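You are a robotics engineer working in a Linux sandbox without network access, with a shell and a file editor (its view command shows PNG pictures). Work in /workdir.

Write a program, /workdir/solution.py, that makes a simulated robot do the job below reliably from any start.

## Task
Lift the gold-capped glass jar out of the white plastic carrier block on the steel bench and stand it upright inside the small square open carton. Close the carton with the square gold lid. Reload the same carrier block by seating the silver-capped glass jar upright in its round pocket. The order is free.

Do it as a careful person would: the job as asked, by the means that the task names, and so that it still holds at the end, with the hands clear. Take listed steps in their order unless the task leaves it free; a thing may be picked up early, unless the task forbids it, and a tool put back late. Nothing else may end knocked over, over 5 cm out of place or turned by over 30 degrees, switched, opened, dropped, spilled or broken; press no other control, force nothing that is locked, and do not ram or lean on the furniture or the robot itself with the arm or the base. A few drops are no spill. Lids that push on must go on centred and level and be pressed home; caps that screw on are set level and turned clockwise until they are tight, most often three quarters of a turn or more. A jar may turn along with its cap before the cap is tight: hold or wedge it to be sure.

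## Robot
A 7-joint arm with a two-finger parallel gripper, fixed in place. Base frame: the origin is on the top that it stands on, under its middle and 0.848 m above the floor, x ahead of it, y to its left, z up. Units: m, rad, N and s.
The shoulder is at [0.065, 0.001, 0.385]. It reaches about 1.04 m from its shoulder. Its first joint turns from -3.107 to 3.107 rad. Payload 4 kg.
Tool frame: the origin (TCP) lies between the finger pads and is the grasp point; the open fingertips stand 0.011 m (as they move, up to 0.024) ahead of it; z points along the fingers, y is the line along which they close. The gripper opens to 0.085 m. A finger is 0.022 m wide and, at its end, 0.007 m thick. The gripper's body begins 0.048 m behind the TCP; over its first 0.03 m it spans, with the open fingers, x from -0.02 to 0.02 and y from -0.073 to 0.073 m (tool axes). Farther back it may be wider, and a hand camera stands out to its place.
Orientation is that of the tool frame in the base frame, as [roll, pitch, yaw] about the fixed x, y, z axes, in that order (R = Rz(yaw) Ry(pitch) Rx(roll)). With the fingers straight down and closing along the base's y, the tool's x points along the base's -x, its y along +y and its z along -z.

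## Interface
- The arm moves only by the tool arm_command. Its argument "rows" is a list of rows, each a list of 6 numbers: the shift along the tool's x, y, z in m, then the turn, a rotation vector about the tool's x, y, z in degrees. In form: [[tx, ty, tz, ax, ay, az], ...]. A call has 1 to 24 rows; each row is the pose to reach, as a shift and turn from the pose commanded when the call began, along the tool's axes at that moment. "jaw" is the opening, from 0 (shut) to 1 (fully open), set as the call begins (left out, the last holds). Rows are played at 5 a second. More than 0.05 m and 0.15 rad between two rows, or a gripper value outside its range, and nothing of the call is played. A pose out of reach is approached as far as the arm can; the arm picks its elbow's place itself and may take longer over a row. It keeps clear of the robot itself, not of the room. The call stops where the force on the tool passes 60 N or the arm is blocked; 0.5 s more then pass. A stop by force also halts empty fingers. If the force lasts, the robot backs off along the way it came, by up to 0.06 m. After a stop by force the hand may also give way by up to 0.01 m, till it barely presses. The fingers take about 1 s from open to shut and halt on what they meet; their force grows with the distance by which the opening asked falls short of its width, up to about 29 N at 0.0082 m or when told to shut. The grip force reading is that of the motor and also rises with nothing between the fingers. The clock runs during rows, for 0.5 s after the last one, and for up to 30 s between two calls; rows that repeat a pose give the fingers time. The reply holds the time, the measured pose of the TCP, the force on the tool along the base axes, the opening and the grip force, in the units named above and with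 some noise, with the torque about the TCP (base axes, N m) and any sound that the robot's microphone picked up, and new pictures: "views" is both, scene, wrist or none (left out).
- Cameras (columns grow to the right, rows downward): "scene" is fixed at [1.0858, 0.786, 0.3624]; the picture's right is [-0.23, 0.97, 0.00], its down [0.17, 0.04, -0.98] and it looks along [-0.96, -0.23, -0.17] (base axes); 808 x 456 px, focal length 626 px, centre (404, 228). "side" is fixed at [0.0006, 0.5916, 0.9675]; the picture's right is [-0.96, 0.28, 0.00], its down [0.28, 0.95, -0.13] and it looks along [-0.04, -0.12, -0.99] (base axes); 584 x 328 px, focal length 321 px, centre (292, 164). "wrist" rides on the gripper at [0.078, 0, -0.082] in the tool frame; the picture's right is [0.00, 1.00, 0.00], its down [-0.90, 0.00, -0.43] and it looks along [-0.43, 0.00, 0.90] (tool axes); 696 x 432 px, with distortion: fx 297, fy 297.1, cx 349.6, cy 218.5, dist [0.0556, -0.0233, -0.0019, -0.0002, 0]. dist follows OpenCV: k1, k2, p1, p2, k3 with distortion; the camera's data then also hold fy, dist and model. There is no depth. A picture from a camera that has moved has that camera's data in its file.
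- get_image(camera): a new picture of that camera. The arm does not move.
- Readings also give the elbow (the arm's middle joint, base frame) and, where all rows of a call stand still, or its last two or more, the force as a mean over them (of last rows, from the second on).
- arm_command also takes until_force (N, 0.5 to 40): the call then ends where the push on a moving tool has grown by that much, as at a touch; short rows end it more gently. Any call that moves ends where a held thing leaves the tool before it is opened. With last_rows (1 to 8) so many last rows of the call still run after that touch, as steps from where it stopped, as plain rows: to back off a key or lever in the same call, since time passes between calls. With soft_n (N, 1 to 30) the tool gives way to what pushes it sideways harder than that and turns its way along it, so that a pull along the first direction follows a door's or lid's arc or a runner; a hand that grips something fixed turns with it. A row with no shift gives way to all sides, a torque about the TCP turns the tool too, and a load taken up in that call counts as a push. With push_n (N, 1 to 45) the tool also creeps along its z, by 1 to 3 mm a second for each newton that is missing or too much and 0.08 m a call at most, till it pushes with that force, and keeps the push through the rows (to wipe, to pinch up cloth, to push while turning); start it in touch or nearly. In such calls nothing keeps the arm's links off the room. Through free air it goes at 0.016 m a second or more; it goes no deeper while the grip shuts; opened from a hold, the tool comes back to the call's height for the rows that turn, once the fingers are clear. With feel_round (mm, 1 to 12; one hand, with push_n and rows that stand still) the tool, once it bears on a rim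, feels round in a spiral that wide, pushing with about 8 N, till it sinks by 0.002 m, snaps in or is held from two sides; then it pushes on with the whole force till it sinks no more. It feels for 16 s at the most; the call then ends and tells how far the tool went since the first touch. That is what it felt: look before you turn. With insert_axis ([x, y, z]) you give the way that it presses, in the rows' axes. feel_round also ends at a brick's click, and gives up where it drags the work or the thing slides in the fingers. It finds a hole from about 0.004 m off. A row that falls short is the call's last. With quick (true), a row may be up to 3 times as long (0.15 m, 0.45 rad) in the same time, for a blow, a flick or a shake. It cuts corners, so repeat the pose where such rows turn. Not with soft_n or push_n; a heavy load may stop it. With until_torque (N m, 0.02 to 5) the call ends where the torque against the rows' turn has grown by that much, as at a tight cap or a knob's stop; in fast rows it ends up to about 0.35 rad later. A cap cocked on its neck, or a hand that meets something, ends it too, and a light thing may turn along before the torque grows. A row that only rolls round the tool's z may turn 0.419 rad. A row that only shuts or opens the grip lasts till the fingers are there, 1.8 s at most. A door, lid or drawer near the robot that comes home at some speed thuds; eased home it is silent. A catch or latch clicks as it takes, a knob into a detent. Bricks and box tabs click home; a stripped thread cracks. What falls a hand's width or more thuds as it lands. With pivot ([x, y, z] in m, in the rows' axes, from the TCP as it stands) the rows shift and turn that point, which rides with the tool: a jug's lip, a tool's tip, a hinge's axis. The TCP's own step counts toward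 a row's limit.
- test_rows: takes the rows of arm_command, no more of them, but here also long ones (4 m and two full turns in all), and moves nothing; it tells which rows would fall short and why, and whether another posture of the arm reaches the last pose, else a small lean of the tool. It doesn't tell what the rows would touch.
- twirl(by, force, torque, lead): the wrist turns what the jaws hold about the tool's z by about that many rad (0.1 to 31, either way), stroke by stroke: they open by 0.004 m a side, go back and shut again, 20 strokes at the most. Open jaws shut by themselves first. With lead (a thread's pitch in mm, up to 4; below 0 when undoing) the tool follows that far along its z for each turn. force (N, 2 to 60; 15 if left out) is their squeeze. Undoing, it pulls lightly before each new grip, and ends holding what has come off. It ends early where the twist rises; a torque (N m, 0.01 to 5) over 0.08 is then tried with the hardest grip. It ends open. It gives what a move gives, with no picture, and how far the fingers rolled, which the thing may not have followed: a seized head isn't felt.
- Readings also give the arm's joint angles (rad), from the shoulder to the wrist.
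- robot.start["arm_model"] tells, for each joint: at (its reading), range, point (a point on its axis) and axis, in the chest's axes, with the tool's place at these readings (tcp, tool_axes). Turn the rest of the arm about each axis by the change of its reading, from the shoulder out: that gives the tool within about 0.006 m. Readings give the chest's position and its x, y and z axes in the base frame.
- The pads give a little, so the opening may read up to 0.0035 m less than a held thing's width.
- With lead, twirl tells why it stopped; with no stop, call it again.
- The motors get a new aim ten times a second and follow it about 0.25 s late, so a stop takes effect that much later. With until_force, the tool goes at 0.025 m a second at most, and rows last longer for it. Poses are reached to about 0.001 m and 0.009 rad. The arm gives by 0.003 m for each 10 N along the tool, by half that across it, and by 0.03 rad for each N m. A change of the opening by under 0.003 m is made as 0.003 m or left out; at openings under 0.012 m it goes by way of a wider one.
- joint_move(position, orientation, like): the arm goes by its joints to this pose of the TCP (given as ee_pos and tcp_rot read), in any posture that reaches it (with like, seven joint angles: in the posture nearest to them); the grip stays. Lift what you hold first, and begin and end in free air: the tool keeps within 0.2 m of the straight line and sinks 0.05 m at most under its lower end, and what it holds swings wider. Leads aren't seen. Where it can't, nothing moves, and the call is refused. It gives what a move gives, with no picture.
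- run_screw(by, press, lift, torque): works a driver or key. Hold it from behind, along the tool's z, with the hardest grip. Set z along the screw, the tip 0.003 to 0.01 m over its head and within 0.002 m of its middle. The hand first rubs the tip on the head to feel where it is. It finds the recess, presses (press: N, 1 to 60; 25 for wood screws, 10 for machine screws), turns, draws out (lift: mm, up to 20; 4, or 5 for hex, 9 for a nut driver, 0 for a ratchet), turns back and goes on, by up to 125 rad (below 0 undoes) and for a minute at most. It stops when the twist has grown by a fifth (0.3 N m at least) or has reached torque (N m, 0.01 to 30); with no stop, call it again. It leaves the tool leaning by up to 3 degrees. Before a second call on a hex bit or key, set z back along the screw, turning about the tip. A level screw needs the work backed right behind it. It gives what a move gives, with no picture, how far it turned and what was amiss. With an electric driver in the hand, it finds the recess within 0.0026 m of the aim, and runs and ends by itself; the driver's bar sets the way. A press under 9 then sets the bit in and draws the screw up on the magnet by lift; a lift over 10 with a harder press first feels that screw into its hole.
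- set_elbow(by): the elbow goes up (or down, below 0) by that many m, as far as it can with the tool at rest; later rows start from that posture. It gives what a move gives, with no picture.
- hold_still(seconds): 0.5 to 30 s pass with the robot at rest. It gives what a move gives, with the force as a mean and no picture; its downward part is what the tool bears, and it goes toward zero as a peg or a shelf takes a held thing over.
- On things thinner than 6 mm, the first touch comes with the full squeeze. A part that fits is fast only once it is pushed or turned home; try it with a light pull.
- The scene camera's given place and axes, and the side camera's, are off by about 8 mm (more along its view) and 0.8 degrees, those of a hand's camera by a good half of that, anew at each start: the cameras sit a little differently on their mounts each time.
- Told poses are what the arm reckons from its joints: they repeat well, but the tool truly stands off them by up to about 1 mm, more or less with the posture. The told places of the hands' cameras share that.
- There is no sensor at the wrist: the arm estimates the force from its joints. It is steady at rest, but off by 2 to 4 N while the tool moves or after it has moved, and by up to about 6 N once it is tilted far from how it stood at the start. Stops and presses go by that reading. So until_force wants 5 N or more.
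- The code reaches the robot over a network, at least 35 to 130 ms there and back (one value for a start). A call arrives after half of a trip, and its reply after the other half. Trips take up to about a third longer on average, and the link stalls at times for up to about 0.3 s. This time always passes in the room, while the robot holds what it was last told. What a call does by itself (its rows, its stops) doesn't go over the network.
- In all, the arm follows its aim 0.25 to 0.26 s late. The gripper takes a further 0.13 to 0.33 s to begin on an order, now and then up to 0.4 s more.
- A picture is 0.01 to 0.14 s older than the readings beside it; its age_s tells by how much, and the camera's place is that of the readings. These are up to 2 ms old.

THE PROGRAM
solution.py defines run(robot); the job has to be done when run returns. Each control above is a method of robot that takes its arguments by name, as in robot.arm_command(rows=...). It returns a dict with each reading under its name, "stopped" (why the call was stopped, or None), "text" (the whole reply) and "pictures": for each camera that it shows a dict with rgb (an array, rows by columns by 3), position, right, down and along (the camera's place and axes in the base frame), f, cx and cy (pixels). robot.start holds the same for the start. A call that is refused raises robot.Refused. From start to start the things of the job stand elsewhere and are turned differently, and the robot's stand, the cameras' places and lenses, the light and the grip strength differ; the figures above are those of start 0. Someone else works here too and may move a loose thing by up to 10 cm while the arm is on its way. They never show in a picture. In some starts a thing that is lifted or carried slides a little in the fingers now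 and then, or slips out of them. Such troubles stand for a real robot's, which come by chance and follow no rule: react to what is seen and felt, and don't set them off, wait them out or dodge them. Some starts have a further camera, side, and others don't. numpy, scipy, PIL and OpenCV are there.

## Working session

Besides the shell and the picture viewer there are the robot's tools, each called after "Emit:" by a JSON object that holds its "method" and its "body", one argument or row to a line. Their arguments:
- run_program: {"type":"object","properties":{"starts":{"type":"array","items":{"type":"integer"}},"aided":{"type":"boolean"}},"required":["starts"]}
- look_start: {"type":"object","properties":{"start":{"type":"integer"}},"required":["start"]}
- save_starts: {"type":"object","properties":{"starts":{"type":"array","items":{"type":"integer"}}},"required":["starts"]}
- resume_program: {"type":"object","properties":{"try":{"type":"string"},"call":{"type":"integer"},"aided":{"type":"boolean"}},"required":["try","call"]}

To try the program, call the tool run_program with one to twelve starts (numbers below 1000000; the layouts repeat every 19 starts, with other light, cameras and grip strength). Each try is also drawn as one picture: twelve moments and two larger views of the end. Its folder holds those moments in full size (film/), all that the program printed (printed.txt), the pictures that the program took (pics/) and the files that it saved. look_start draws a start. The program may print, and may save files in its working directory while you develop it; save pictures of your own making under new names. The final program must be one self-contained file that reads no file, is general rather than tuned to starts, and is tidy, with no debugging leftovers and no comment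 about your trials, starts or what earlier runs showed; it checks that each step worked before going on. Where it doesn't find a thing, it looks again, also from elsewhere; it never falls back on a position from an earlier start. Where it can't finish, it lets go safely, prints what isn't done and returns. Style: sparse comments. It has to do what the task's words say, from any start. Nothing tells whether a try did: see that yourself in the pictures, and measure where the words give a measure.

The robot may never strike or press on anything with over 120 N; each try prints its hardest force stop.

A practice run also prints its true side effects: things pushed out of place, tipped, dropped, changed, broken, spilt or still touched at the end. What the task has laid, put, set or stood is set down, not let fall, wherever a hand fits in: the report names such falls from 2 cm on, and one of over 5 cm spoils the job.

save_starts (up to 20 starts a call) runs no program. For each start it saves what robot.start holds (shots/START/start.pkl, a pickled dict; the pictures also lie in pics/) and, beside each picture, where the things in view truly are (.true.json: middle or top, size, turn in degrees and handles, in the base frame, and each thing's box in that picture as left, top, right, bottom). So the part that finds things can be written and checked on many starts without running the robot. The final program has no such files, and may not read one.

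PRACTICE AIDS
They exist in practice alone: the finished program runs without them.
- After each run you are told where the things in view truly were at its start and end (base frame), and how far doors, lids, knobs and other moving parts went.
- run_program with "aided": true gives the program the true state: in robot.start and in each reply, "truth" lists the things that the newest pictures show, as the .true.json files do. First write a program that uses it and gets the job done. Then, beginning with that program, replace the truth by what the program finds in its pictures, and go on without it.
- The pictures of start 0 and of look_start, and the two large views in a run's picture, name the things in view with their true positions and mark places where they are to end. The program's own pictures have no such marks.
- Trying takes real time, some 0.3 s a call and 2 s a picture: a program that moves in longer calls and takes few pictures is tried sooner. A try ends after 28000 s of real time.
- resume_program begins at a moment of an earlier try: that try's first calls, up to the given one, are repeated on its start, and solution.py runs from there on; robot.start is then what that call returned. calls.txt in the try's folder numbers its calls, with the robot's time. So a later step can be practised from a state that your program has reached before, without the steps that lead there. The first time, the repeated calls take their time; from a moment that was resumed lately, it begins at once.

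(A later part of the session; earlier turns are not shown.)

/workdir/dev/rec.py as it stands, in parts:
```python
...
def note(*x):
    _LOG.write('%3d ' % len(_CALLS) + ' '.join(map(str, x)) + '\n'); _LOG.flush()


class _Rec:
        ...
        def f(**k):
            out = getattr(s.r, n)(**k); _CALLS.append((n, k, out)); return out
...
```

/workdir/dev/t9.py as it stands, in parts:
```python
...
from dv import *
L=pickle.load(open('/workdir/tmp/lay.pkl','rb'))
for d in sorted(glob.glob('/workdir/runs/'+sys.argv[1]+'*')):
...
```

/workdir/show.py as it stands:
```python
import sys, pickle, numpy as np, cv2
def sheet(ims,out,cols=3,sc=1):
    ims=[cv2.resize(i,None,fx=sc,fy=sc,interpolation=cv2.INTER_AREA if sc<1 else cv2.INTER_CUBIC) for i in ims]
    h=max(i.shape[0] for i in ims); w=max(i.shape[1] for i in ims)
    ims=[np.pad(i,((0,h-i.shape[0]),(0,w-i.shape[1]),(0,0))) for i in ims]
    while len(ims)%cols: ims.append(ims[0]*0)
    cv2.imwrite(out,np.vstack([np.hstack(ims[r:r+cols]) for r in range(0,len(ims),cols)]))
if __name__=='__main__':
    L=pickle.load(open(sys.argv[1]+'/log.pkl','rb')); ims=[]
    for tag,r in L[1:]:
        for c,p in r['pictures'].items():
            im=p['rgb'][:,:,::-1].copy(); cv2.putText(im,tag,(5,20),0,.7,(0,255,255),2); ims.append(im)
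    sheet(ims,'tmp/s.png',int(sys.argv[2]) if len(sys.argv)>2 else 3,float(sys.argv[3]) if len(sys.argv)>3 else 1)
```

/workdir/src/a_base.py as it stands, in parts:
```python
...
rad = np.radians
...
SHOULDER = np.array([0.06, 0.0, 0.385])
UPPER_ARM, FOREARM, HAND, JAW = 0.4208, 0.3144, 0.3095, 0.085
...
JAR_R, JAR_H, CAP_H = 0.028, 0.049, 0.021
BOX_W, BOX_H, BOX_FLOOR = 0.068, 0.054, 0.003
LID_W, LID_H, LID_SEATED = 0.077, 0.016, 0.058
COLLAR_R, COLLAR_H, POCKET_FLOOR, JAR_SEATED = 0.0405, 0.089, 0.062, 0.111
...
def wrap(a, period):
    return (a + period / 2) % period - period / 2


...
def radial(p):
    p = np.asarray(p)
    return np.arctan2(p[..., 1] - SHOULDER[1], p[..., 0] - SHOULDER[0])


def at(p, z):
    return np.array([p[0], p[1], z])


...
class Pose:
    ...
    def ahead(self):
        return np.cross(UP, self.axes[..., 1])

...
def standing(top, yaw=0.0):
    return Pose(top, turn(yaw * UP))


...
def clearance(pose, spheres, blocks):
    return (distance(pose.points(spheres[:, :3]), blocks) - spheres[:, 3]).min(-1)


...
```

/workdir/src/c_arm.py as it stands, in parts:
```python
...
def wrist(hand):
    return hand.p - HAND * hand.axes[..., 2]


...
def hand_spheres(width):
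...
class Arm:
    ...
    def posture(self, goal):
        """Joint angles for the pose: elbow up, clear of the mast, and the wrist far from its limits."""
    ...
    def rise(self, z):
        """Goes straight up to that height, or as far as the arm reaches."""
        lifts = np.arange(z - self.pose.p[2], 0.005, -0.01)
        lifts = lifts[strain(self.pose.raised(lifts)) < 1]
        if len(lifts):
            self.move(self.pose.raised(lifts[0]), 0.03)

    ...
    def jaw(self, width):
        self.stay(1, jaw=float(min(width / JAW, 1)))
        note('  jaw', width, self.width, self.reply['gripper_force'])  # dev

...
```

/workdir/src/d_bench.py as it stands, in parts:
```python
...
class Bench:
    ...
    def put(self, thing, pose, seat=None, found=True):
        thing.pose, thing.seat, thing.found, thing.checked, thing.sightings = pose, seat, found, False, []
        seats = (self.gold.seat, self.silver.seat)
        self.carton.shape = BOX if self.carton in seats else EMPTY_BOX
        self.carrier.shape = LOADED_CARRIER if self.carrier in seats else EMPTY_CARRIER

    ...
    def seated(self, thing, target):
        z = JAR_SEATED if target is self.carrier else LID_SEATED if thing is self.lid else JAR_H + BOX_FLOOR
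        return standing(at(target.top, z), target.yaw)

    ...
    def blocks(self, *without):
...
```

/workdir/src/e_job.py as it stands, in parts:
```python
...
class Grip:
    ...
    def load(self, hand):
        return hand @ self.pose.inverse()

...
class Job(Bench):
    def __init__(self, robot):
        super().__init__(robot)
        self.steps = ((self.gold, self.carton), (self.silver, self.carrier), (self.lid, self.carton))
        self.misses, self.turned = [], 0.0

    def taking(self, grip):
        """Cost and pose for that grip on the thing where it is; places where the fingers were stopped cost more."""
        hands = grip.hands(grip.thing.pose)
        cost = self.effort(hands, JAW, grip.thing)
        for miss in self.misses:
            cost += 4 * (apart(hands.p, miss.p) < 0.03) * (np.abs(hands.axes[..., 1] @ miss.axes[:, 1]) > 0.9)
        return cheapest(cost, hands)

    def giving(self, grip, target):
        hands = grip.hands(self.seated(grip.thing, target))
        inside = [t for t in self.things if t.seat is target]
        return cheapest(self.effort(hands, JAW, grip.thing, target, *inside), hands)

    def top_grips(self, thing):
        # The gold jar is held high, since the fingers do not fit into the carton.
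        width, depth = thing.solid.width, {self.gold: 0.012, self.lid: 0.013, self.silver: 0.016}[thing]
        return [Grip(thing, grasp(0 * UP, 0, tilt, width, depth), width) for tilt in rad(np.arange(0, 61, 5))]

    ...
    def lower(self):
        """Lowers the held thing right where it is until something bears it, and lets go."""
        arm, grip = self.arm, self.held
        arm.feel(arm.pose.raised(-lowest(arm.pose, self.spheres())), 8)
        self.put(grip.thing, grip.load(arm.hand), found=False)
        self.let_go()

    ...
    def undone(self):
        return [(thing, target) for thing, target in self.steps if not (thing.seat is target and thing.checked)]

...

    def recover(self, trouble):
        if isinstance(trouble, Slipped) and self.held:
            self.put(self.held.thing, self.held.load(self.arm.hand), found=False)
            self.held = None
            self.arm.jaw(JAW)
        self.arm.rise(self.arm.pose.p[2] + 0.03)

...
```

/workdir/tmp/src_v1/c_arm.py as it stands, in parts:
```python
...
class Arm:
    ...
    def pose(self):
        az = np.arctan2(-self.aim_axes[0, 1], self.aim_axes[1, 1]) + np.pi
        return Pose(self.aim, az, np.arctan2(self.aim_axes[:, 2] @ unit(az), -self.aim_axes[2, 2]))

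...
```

```bash
cd /workdir && cat dev/rec.py build.py lg.sh dev/pic.py dev/t7.py; ls dev; ls runs | tail -30
```

```text
import pickle as _pk, traceback as _tb
np.set_printoptions(precision=4, suppress=True, linewidth=250, legacy='1.25')
_LOG = open('log.txt', 'w'); _CALLS = []


def note(*x):
    _LOG.write('%3d ' % len(_CALLS) + ' '.join(map(str, x)) + '\n'); _LOG.flush()


class _Rec:
    def __init__(s, r): s.r, s.start, s.Refused = r, r.start, r.Refused
    def __getattr__(s, n):
        def f(**k):
            out = getattr(s.r, n)(**k); _CALLS.append((n, k, out)); return out
        return f


_run = run


def run(robot):
    try: _run(_Rec(robot))
    except Exception: note(_tb.format_exc()); print(_tb.format_exc()[-300:])
    finally: _pk.dump((robot.start, _CALLS), open('calls.pkl', 'wb'))
import sys,glob,re
mode=sys.argv[1]; parts=[]
for f in sorted(glob.glob('/workdir/src/[a-z]_*.py')):
    L=[l for l in open(f).read().split('\n') if not l.endswith('# build: drop') and not (mode=='final' and l.endswith('# dev'))]
    parts.append('\n'.join(L).strip('\n'))
s='\n\n\n'.join(parts)+'\n'
if mode!='final':
    for extra in sys.argv[2:]: s+=open(extra).read()
    s+=open('/workdir/dev/rec.py').read()
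open('/workdir/solution.py','w').write(s); print(len(s.split('\n')),'lines')
# lg.sh RUN [from] [to] [width]: log without plain moves
awk -v a=${2:-0} -v b=${3:-9999} '$1>=a && $1<=b || $1!~/^[0-9]+$/' /workdir/runs/$1/log.txt | grep -v -E "^ *[0-9]+   (stay|play).*[0-9]  $" | sed 's/stopped in row \([0-9]*\): the force on the tool changed.*got/TOUCH\1/; s/-capped jar//g; s/array//g' | cut -c1-${4:-170}
# pic.py RUN cols scale idx...   (idx as in log.txt; 'all' = every picture)
import sys,pickle,cv2; sys.path.insert(0,'/workdir')
from show import sheet
st,C=pickle.load(open(f'/workdir/runs/{sys.argv[1]}/calls.pkl','rb')); ims=[]
idx=range(1,len(C)+1) if sys.argv[4]=='all' else [j for a in sys.argv[4:] for j in (range(int(a.split('-')[0]),min(len(C),int(a.split('-')[-1]))+1))]
for i in idx:
    for c,p in (C[i-1][2].get('pictures') or {}).items():
        im=p['rgb'][:,:,::-1].copy(); cv2.putText(im,str(i),(5,28),0,1,(0,255,255),2); ims.append(im)
sheet(ims,'/workdir/tmp/s.png',int(sys.argv[2]),float(sys.argv[3]))
import sys,pickle,time; sys.path[:0]=['/workdir/src','/workdir']
import builtins; builtins.note=lambda *a:None
from e_job import *
np.set_printoptions(precision=3,suppress=True,linewidth=200)
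L=list(pickle.load(open('tmp/lay.pkl','rb')).values())
class R: start={'pictures':{},'ee_pos':[0,.4,.3],'tcp_rot':[3.14,0,0],'width':.085}
def mk(l):
    j=Job(R()); j.lid.put(at(l[0],LID_H),rad(l[1])); j.carton.put(at(l[2],BOX_H),rad(l[3])); j.carrier.put(at(l[4],COLLAR_H),rad(l[6])+np.pi/2); j.gold.put(at(l[4],SEATED)); j.silver.put(at(l[5],JAR_H)); return j
if __name__=='__main__':
  for k,l in enumerate(L):
    j=mk(l); out=[]; t0=time.time()
    for thing,target,z in ((j.gold,j.carton,.052),(j.lid,j.carton,LID_SEATED),(j.silver,j.carrier,SEATED)):
        p=j.plan(thing,target,z)
        if p is None: out.append('NONE'); 
        else:
            c,q=j.best_grasp(thing,target,z,p.tilt,JAW)
            gap=[clearance(x.p,x.axes,hand_spheres(JAW),j.blocks(thing,s)) for x,s in ((p,thing),(q,target))]
            out.append('t%2d sw%4d/%4d d%.3f/%.3f gap%2d/%2d'%(np.degrees(p.tilt),np.degrees(p.az-radial(p.p)),np.degrees(q.az-radial(q.p)),*[np.linalg.norm(x.p-.3095*x.axes[:,2]-SHOULDER) for x in (p,q)],*np.array(gap)*1e3))
        thing.put(at(target.top,z),target.yaw)
    print(k,' | '.join(out),round(time.time()-t0,1))
dims.py
dv.py
mkset.py
pic.py
post.py
rec.py
solid.py
t1.py
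t10.py
t11.py
t12.py
t13.py
t14.py
t2.py
t2b.py
t3.py
t4.py
t5.py
t6.py
t7.py
t8.py
t9.py
x_a.py
x_drop.py
x_flip.py
x_jm.py
x_lid.py
015_start105
015_start106
015_start107
015_start108
015_start109
015_start110
015_start111
016_start107
017_start103
018_start104
019_start110
020_start110
021_start110
022_start110
023_start114
023_start116
023_start117
023_start118
023_start119
023_start121
023_start123
023_start124
023_start125
023_start129
024_start1
024_start15
024_start4
024_start6
025_start1
026_start1
```

```bash
cd /workdir; cat dev/post.py dev/dv.py
```

```text
import sys,glob,pickle; sys.path.insert(0,'/workdir/dev')
from dv import *
def swivel(r):
    A=Rotation.from_euler('xyz',r['tcp_rot']).as_matrix(); p=np.array(r['ee_pos']); w=p-.3095*A[:,2]-SHOULDER; n=w/np.linalg.norm(w)
    up=UP-n*n[2]; up/=np.linalg.norm(up); e=np.array(r['elbow'])-SHOULDER
    az=np.arctan2(-A[0,1],A[1,1])+np.pi
    return np.degrees([np.arctan2(e@np.cross(up,n),e@up),np.arctan2(w[1],w[0]),wrap(az-radial(p)),np.arctan2(A[:,2]@unit(az),-A[2,2])]),np.linalg.norm(w),p[2]
if __name__=='__main__':
    st,C=pickle.load(open(f'/workdir/runs/{sys.argv[1]}/calls.pkl','rb')); last=np.zeros(7)
    for i,c in enumerate(C):
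        r=c[2]; j=np.array(r['joint angles'])
        if int(sys.argv[2])<=i+1<=int(sys.argv[3]) and np.abs(j-last).max()>.15:
            a,d,z=swivel(r); print('%3d psi %4d waz %3d sw %3d tilt %2d d %.2f z %.2f'%(i+1,*a,d,z),' '.join('%5.2f'%x for x in j),'ez %.2f'%r['elbow'][2],c[0] if c[0]!='arm_command' else ''); last=j
import sys,pickle,time; sys.path[:0]=['/workdir/src','/workdir']
from b_see import *
from show import sheet
np.set_printoptions(precision=4,suppress=True,linewidth=200)
def mkview(r,mount=None):
    v=View(r['pictures']['wrist'],mount); v.hide_fingers(np.array(r['ee_pos']),Rotation.from_euler('xyz',r['tcp_rot']).as_matrix(),r['width']); return v
def draw(im,v,shape,o,A,col=(0,0,255),k=1):
    uv,n,sh,seen=v.outline(shape,o,A)
    for p in uv[seen]: cv2.circle(im,tuple(np.round((p+.5)*k-.5).astype(int)),0 if k==1 else 1,col,-1)
def base(v,k=1):
    im=v.picture['rgb'][:,:,::-1].copy(); im[v.free<.5]=im[v.free<.5]*.6+[60,0,60]
    return cv2.resize(im,None,fx=k,fy=k,interpolation=cv2.INTER_CUBIC)
def tr(r,name):
    for t in r.get('truth',[]):
        if t['name']==name: return np.array(t.get('centre',t.get('top'))),rad(t.get('yaw',0))
```

```bash
cd /workdir && python3 - <<'E'
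s=open('src/e_job.py').read()
a=s.index('    def recover(self, trouble):')
s=s[:a]+'''    def recover(self):
        trouble, self.trouble = self.trouble, None
        if isinstance(trouble, Slipped) and self.held:
            self.put(self.held.thing, self.held.load(self.arm.hand), found=False)
            self.held = None
            self.arm.jaw(JAW)
        self.arm.rise(self.arm.pose.p[2] + 0.03)

    def finish(self):
        if self.held:
            self.lower()
        self.arm.rise(0.25)

    def persist(self, action, attempts):
        for _ in range(attempts):
            try:
                if self.trouble:
                    self.recover()
                return action()
            except Setback as setback:
                note('SETBACK', setback)  # dev
                self.trouble = setback


def run(robot):
    job = Job(robot)
    job.persist(job.work, 14)
    job.persist(job.finish, 3)
    for thing, target in job.undone():
        print(f'Not done: the {thing.name} is not confirmed in its place at the {target.name}.')
'''
s=s.replace("self.misses, self.turned = [], 0.0","self.misses, self.turned, self.trouble = [], 0.0, None")
open('src/e_job.py','w').write(s)
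E
cat > dev/t7.py <<'E'
import sys,pickle,time; sys.path[:0]=['/workdir/src','/workdir']
import builtins; builtins.note=lambda *a:None
from e_job import *
np.set_printoptions(precision=3,suppress=True,linewidth=200)
L=pickle.load(open('/workdir/tmp/lay.pkl','rb'))
ST=pickle.load(open('/workdir/runs/026_start1/calls.pkl','rb'))[0]
class R: start=dict(ST,pictures={})
def mk(l):
    j=Job(R())
    j.put(j.lid,standing(at(l[0],LID_H),rad(l[1]))); j.put(j.carton,standing(at(l[2],BOX_H),rad(l[3]))); j.put(j.carrier,standing(at(l[4],COLLAR_H),rad(l[6])+np.pi/2))
    j.put(j.gold,j.seated(j.gold,j.carrier),j.carrier); j.put(j.silver,standing(at(l[5],JAR_H)))
    for t in j.things: t.home=t.top
    return j
def desc(j,p,*w):
    q=j.arm.posture(p)
    return 't%2d sw%4d d%.3f g%2d'%(180-np.degrees(p.lean),np.degrees(wrap(np.arctan2(*p.ahead[1::-1])-radial(p.p),2*np.pi)),np.linalg.norm(wrist(p)-SHOULDER),min(99,1e3*clearance(p,hand_spheres(JAW),j.blocks(*w))))
if __name__=='__main__':
  for k,l in L.items():
    j=mk(l); out=[]; t0=time.time()
    for thing,target in j.steps:
        options = [(j.giving(grip, target)[0], *j.taking(grip), grip) for grip in j.top_grips(thing)]
        give, take, hand, grip = min(options, key=lambda o: o[0] + o[1])
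        if np.isinf(give+take): out.append('NONE %s'%min(o[0] for o in options))
        else: out.append('%.1f+%.1f(%.1f) '%(take,give,min(o[0] for o in options))+desc(j,hand,thing)+' >'+desc(j,j.giving(grip,target)[1],thing,target,j.gold)[3:])
        j.put(thing,j.seated(thing,target),target)
    print('%2s'%k,' | '.join(out),round(time.time()-t0,1))
E
python3 dev/t7.py
```

```text
 0 0.1+0.1(0.1) t10 sw  -4 d0.448 g20 > sw   1 d0.691 g70 | 0.0+0.0(0.0) t 0 sw  -4 d0.561 g57 > sw  -4 d0.503 g99 | 0.1+0.1(0.1) t10 sw   1 d0.685 g38 > sw  -8 d0.692 g99 0.7
 1 0.2+0.2(0.2) t30 sw  -4 d0.344 g19 > sw  -4 d0.699 g99 | 0.0+0.0(0.0) t 0 sw  -4 d0.561 g57 > sw  -4 d0.503 g99 | 0.2+0.4(0.4) t45 sw  -8 d0.474 g26 > sw  35 d0.695 g99 0.8
 2 0.0+0.0(0.0) t 5 sw  -4 d0.476 g20 > sw  -1 d0.695 g60 | 0.0+0.0(0.0) t 0 sw  -4 d0.561 g57 > sw  -4 d0.503 g99 | 0.4+0.1(0.0) t19 sw -41 d0.694 g48 > sw   8 d0.618 g99 0.7
 3 0.0+0.0(0.0) t 5 sw  -4 d0.476 g20 > sw  -3 d0.681 g99 | 0.0+0.0(0.0) t 0 sw  -4 d0.561 g57 > sw  -4 d0.503 g99 | 0.2+0.5(0.3) t35 sw  15 d0.691 g96 > sw -43 d0.595 g83 0.7
 4 0.1+0.1(0.1) t14 sw   2 d0.410 g20 > sw   4 d0.692 g99 | 0.0+0.0(0.0) t 0 sw   1 d0.571 g57 > sw   2 d0.492 g99 | 0.3+0.6(0.4) t50 sw  -1 d0.700 g73 > sw  44 d0.636 g99 1.0
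 5 0.1+0.1(0.1) t14 sw  -4 d0.421 g20 > sw   0 d0.685 g99 | 0.0+0.0(0.0) t 0 sw  -4 d0.561 g57 > sw  -4 d0.503 g99 | 0.1+0.2(0.2) t15 sw -10 d0.661 g99 > sw -30 d0.699 g99 0.7
 6 0.1+0.1(0.1) t19 sw  -4 d0.394 g20 > sw   4 d0.683 g99 | 0.0+0.0(0.0) t 0 sw  -4 d0.561 g57 > sw  -4 d0.503 g99 | 1.2+0.3(0.1) t54 sw -32 d0.718 g19 > sw   4 d0.554 g69 0.7
 7 0.0+0.0(0.0) t 0 sw  -4 d0.453 g19 > sw   4 d0.583 g61 | 0.0+0.0(0.0) t 0 sw  -2 d0.513 g57 > sw  -4 d0.453 g99 | 0.1+0.1(0.0) t 5 sw -26 d0.698 g85 > sw  14 d0.556 g54 0.7
 8 0.2+0.2(0.2) t35 sw  -3 d0.370 g19 > sw   1 d0.694 g69 | 0.0+0.0(0.0) t 0 sw   4 d0.609 g55 > sw  -3 d0.553 g99 | 0.6+0.4(0.4) t59 sw  30 d0.705 g57 > sw -28 d0.668 g94 0.8
 9 0.1+0.1(0.1) t10 sw  -4 d0.448 g20 > sw   0 d0.700 g51 | 0.0+0.0(0.0) t 0 sw  -4 d0.561 g57 > sw  -4 d0.503 g99 | 0.2+0.3(0.3) t15 sw -24 d0.691 g21 > sw  40 d0.697 g99 0.7
10 0.0+0.0(0.0) t 0 sw  -4 d0.503 g19 > sw   4 d0.627 g49 | 0.0+0.0(0.0) t 0 sw  -4 d0.561 g44 > sw  -4 d0.503 g90 | 0.1+0.0(0.0) t 0 sw  20 d0.663 g78 > sw   4 d0.627 g49 0.7
11 0.1+0.1(0.1) t14 sw  -4 d0.421 g20 > sw  -1 d0.684 g77 | 0.0+0.0(0.0) t 0 sw  -4 d0.561 g57 > sw  -4 d0.503 g99 | 0.2+0.1(0.1) t14 sw  33 d0.661 g76 > sw  18 d0.690 g99 0.7
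12 0.1+0.1(0.1) t25 sw  -3 d0.418 g20 > sw   2 d0.685 g71 | 0.0+0.0(0.0) t 0 sw   4 d0.609 g55 > sw  -3 d0.553 g99 | 0.3+0.2(0.2) t25 sw -31 d0.678 g27 > sw  22 d0.699 g99 0.7
13 0.0+0.0(0.0) t 0 sw  -4 d0.503 g19 > sw  -2 d0.688 g99 | 0.0+0.0(0.0) t 0 sw  -4 d0.561 g57 > sw  -4 d0.503 g99 | 0.1+0.1(0.1) t 5 sw  14 d0.688 g97 > sw -22 d0.663 g99 0.7
14 0.1+0.1(0.1) t25 sw  -4 d0.368 g20 > sw  -4 d0.689 g70 | 0.0+0.0(0.0) t 0 sw  -4 d0.561 g57 > sw  -4 d0.503 g99 | 0.3+0.1(0.1) t25 sw  36 d0.602 g69 > sw  -4 d0.692 g99 0.9
15 0.1+0.1(0.1) t19 sw  -4 d0.345 g20 > sw   3 d0.682 g99 | 0.0+0.0(0.0) t 0 sw  -2 d0.513 g57 > sw  -4 d0.453 g99 | 0.3+0.3(0.1) t40 sw -19 d0.701 g63 > sw -16 d0.606 g99 0.7
16 0.1+0.1(0.1) t14 sw  -4 d0.372 g20 > sw   2 d0.691 g59 | 0.0+0.0(0.0) t 0 sw  -2 d0.513 g57 > sw  -4 d0.453 g99 | 0.2+0.2(0.2) t15 sw  23 d0.698 g29 > sw  22 d0.699 g99 0.7
17 0.1+0.1(0.1) t10 sw  -4 d0.448 g20 > sw   3 d0.695 g94 | 0.0+0.0(0.0) t 0 sw  -4 d0.561 g57 > sw  -4 d0.503 g99 | 0.3+0.2(0.1) t45 sw  18 d0.693 g45 > sw  -6 d0.541 g75 0.7
18 0.6+0.2(0.2) t45 sw -37 d0.342 g18 > sw  -4 d0.696 g99 | 0.0+0.0(0.0) t 0 sw   1 d0.571 g57 > sw   2 d0.492 g99 | NONE inf 0.7
```

```bash
cd /workdir && python3 build.py dev
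```

```text
1525 lines
```

Emit:
{"method": "run_program", "body": {
  "starts": [1,18]
}}

```text
start 1: the program ran to its end; ended at 2723 s after 1611 calls; force stops 0; side effects: none; picture: runs/027_start1/film.png
truly, at the start (base frame, m): gold-capped cream jar middle [0.025, 0.5, 0.083], turned -90.0 degrees; gift box top [0.04, 0.854, 0.003], turned -143.0 degrees; carton lid middle [0.14, 0.664, 0.008], turned -15.0 degrees; jar carton middle [0.04, 0.854, 0.027], turned -143.0 degrees; silver-capped cream jar middle [0.21, 0.54, 0.021], turned -90.0 degrees; puck top [0.025, 0.5, 0.062], turned -90.0 degrees; jar cap middle [0.025, 0.5, 0.1], turned -90.0 degrees; jar puck middle [0.025, 0.5, 0.044], turned -90.0 degrees; jar cap middle [0.21, 0.54, 0.038], turned -90.0 degrees
truly, at the end (base frame, m): gold-capped cream jar middle [0.039, 0.854, 0.024], turned -93.0 degrees; gift box top [0.04, 0.854, 0.003], turned -143.0 degrees; carton lid middle [0.061, 0.699, 0.008], turned 14.0 degrees; jar carton middle [0.04, 0.854, 0.027], turned -143.0 degrees; puck top [0.026, 0.5, 0.062], turned -90.0 degrees; jar cap middle [0.039, 0.854, 0.042], turned -93.0 degrees; jar cap middle [0.026, 0.5, 0.1], turned -70.0 degrees; jar puck middle [0.026, 0.5, 0.044], turned -90.0 degrees; inner plug middle [0.364, 0.736, 0.007], turned -90.0 degrees; inner plug middle [0.364, 0.672, 0.007], turned -90.0 degrees; inner plug middle [0.364, 0.607, 0.007], turned -90.0 degrees; packing tray middle [0.4, 0.885, 0.015], turned 0.0 degrees; jar cap middle [0.435, 0.736, 0.015], turned -90.0 degrees; closure tray middle [0.4, 0.64, 0.006], turned -90.0 degrees; jar cap middle [0.435, 0.672, 0.015], turned -90.0 degrees; inner plug middle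 [0.364, 0.543, 0.007], turned -90.0 degrees
truly, parts that move: press lever turns from 0 (shut) to 90 (open) degrees: -0 at the start, -0 to -0 on the way, -0 at the end; press ram slides from 0 (shut) to 56 (open) mm: -0 at the start, -0 to -0 on the way, -0 at the end; packing drawer slides from 0 (shut) to 340 (open) mm: 0 at the start, 0 to 0 on the way, 0 at the end; check scale tare button slides from 0 (shut) to 2 (open) mm: -0 at the start, -0 to -0 on the way, -0 at the end; outfeed start button slides from 0 (shut) to 3 (open) mm: -0 at the start, -0 to -0 on the way, -0 at the end; capper button slides from 0 (shut) to 3 (open) mm: -0 at the start, -0 to -0 on the way, -0 at the end; outfeed stop button slides from 0 (shut) to 3 (open) mm: -0 at the start, -0 to -0 on the way, -0 at the end; counter reset button slides from 0 (shut) to 3 (open) mm: -0 at the start, -0 to -0 on the way, -0 at the end
Not done: the lid is not confirmed in its place at the carton.

start 18: the program ran to its end; ended at 1158 s after 692 calls; force stops 0; side effects: none; picture: runs/027_start18/film.png
truly, at the start (base frame, m): gold-capped cream jar middle [0.55, -0.025, 0.083], turned 180.0 degrees; gift box top [0.972, -0.032, 0.003], turned 134.0 degrees; carton lid middle [0.738, -0.256, 0.008], turned -138.0 degrees; jar carton middle [0.972, -0.032, 0.027], turned 134.0 degrees; silver-capped cream jar middle [0.59, -0.21, 0.021], turned 180.0 degrees; puck top [0.55, -0.025, 0.062], turned 180.0 degrees; press lever middle [0.372, -0.455, 0.302], turned to -0.0 degrees (shut 0.0, open 90.0); outfeed start button middle [0.23, -0.205, 0.068], slid to -0.0 (shut 0.0, open 0.003); press ram middle [0.41, -0.46, 0.185], slid to -0.0 (shut 0.0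, open 0.056); capper button middle [0.235, -0.29, 0.068], slid to -0.0 (shut 0.0, open 0.003); check scale tare button middle [0.34, -0.179, 0.019], slid to -0.0 (shut 0.0, open 0.002); check scale middle [0.395, -0.265, 0.009], turned 180.0 degrees; outfeed stop button middle [0.17, -0.205, 0.068], slid to -0.0 (shut 0.0, open 0.003); counter reset button middle [0.175, -0.29, 0.068], slid to -0.0 (shut 0.0, open 0.003); jar cap middle [0.55, -0.025, 0.1], turned 180.0 degrees; jar cap middle [0.59, -0.21, 0.038], turned 180.0 degrees
truly, at the end (base frame, m): gold-capped cream jar middle [0.977, -0.036, 0.024], turned -145.0 degrees; gift box top [0.974, -0.035, 0.003], turned 134.0 degrees; carton lid middle [0.738, -0.256, 0.008], turned -138.0 degrees; jar carton middle [0.974, -0.035, 0.027], turned 134.0 degrees; puck top [0.551, -0.025, 0.062], turned 180.0 degrees; jar cap middle [0.977, -0.036, 0.042], turned -145.0 degrees; jar cap middle [0.551, -0.025, 0.1], turned -160.0 degrees; clamp wing nut middle [1.272, -0.274, 0.175], turned to 0.0 degrees (shut 0.0, open 180.0)
truly, parts that move: press lever turns from 0 (shut) to 90 (open) degrees: -0 at the start, -0 to -0 on the way, -0 at the end; outfeed start button slides from 0 (shut) to 3 (open) mm: -0 at the start, -0 to -0 on the way, -0 at the end; press ram slides from 0 (shut) to 56 (open) mm: -0 at the start, -0 to -0 on the way, -0 at the end; capper button slides from 0 (shut) to 3 (open) mm: -0 at the start, -0 to -0 on the way, -0 at the end; check scale tare button slides from 0 (shut) to 2 (open) mm: -0 at the start, -0 to -0 on the way, -0 at the end; outfeed stop button slides from 0 (shut) to 3 (open) mm: -0 at the start, -0 to -0 on the way, -0 at the end; counter reset button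 slides from 0 (shut) to 3 (open) mm: -0 at the start, -0 to -0 on the way, -0 at the end; clamp wing nut turns from 0 (shut) to 180 (open) degrees: 0 at the start, 0 to 0 on the way, 0 at the end
Not done: the lid is not confirmed in its place at the carton.
```

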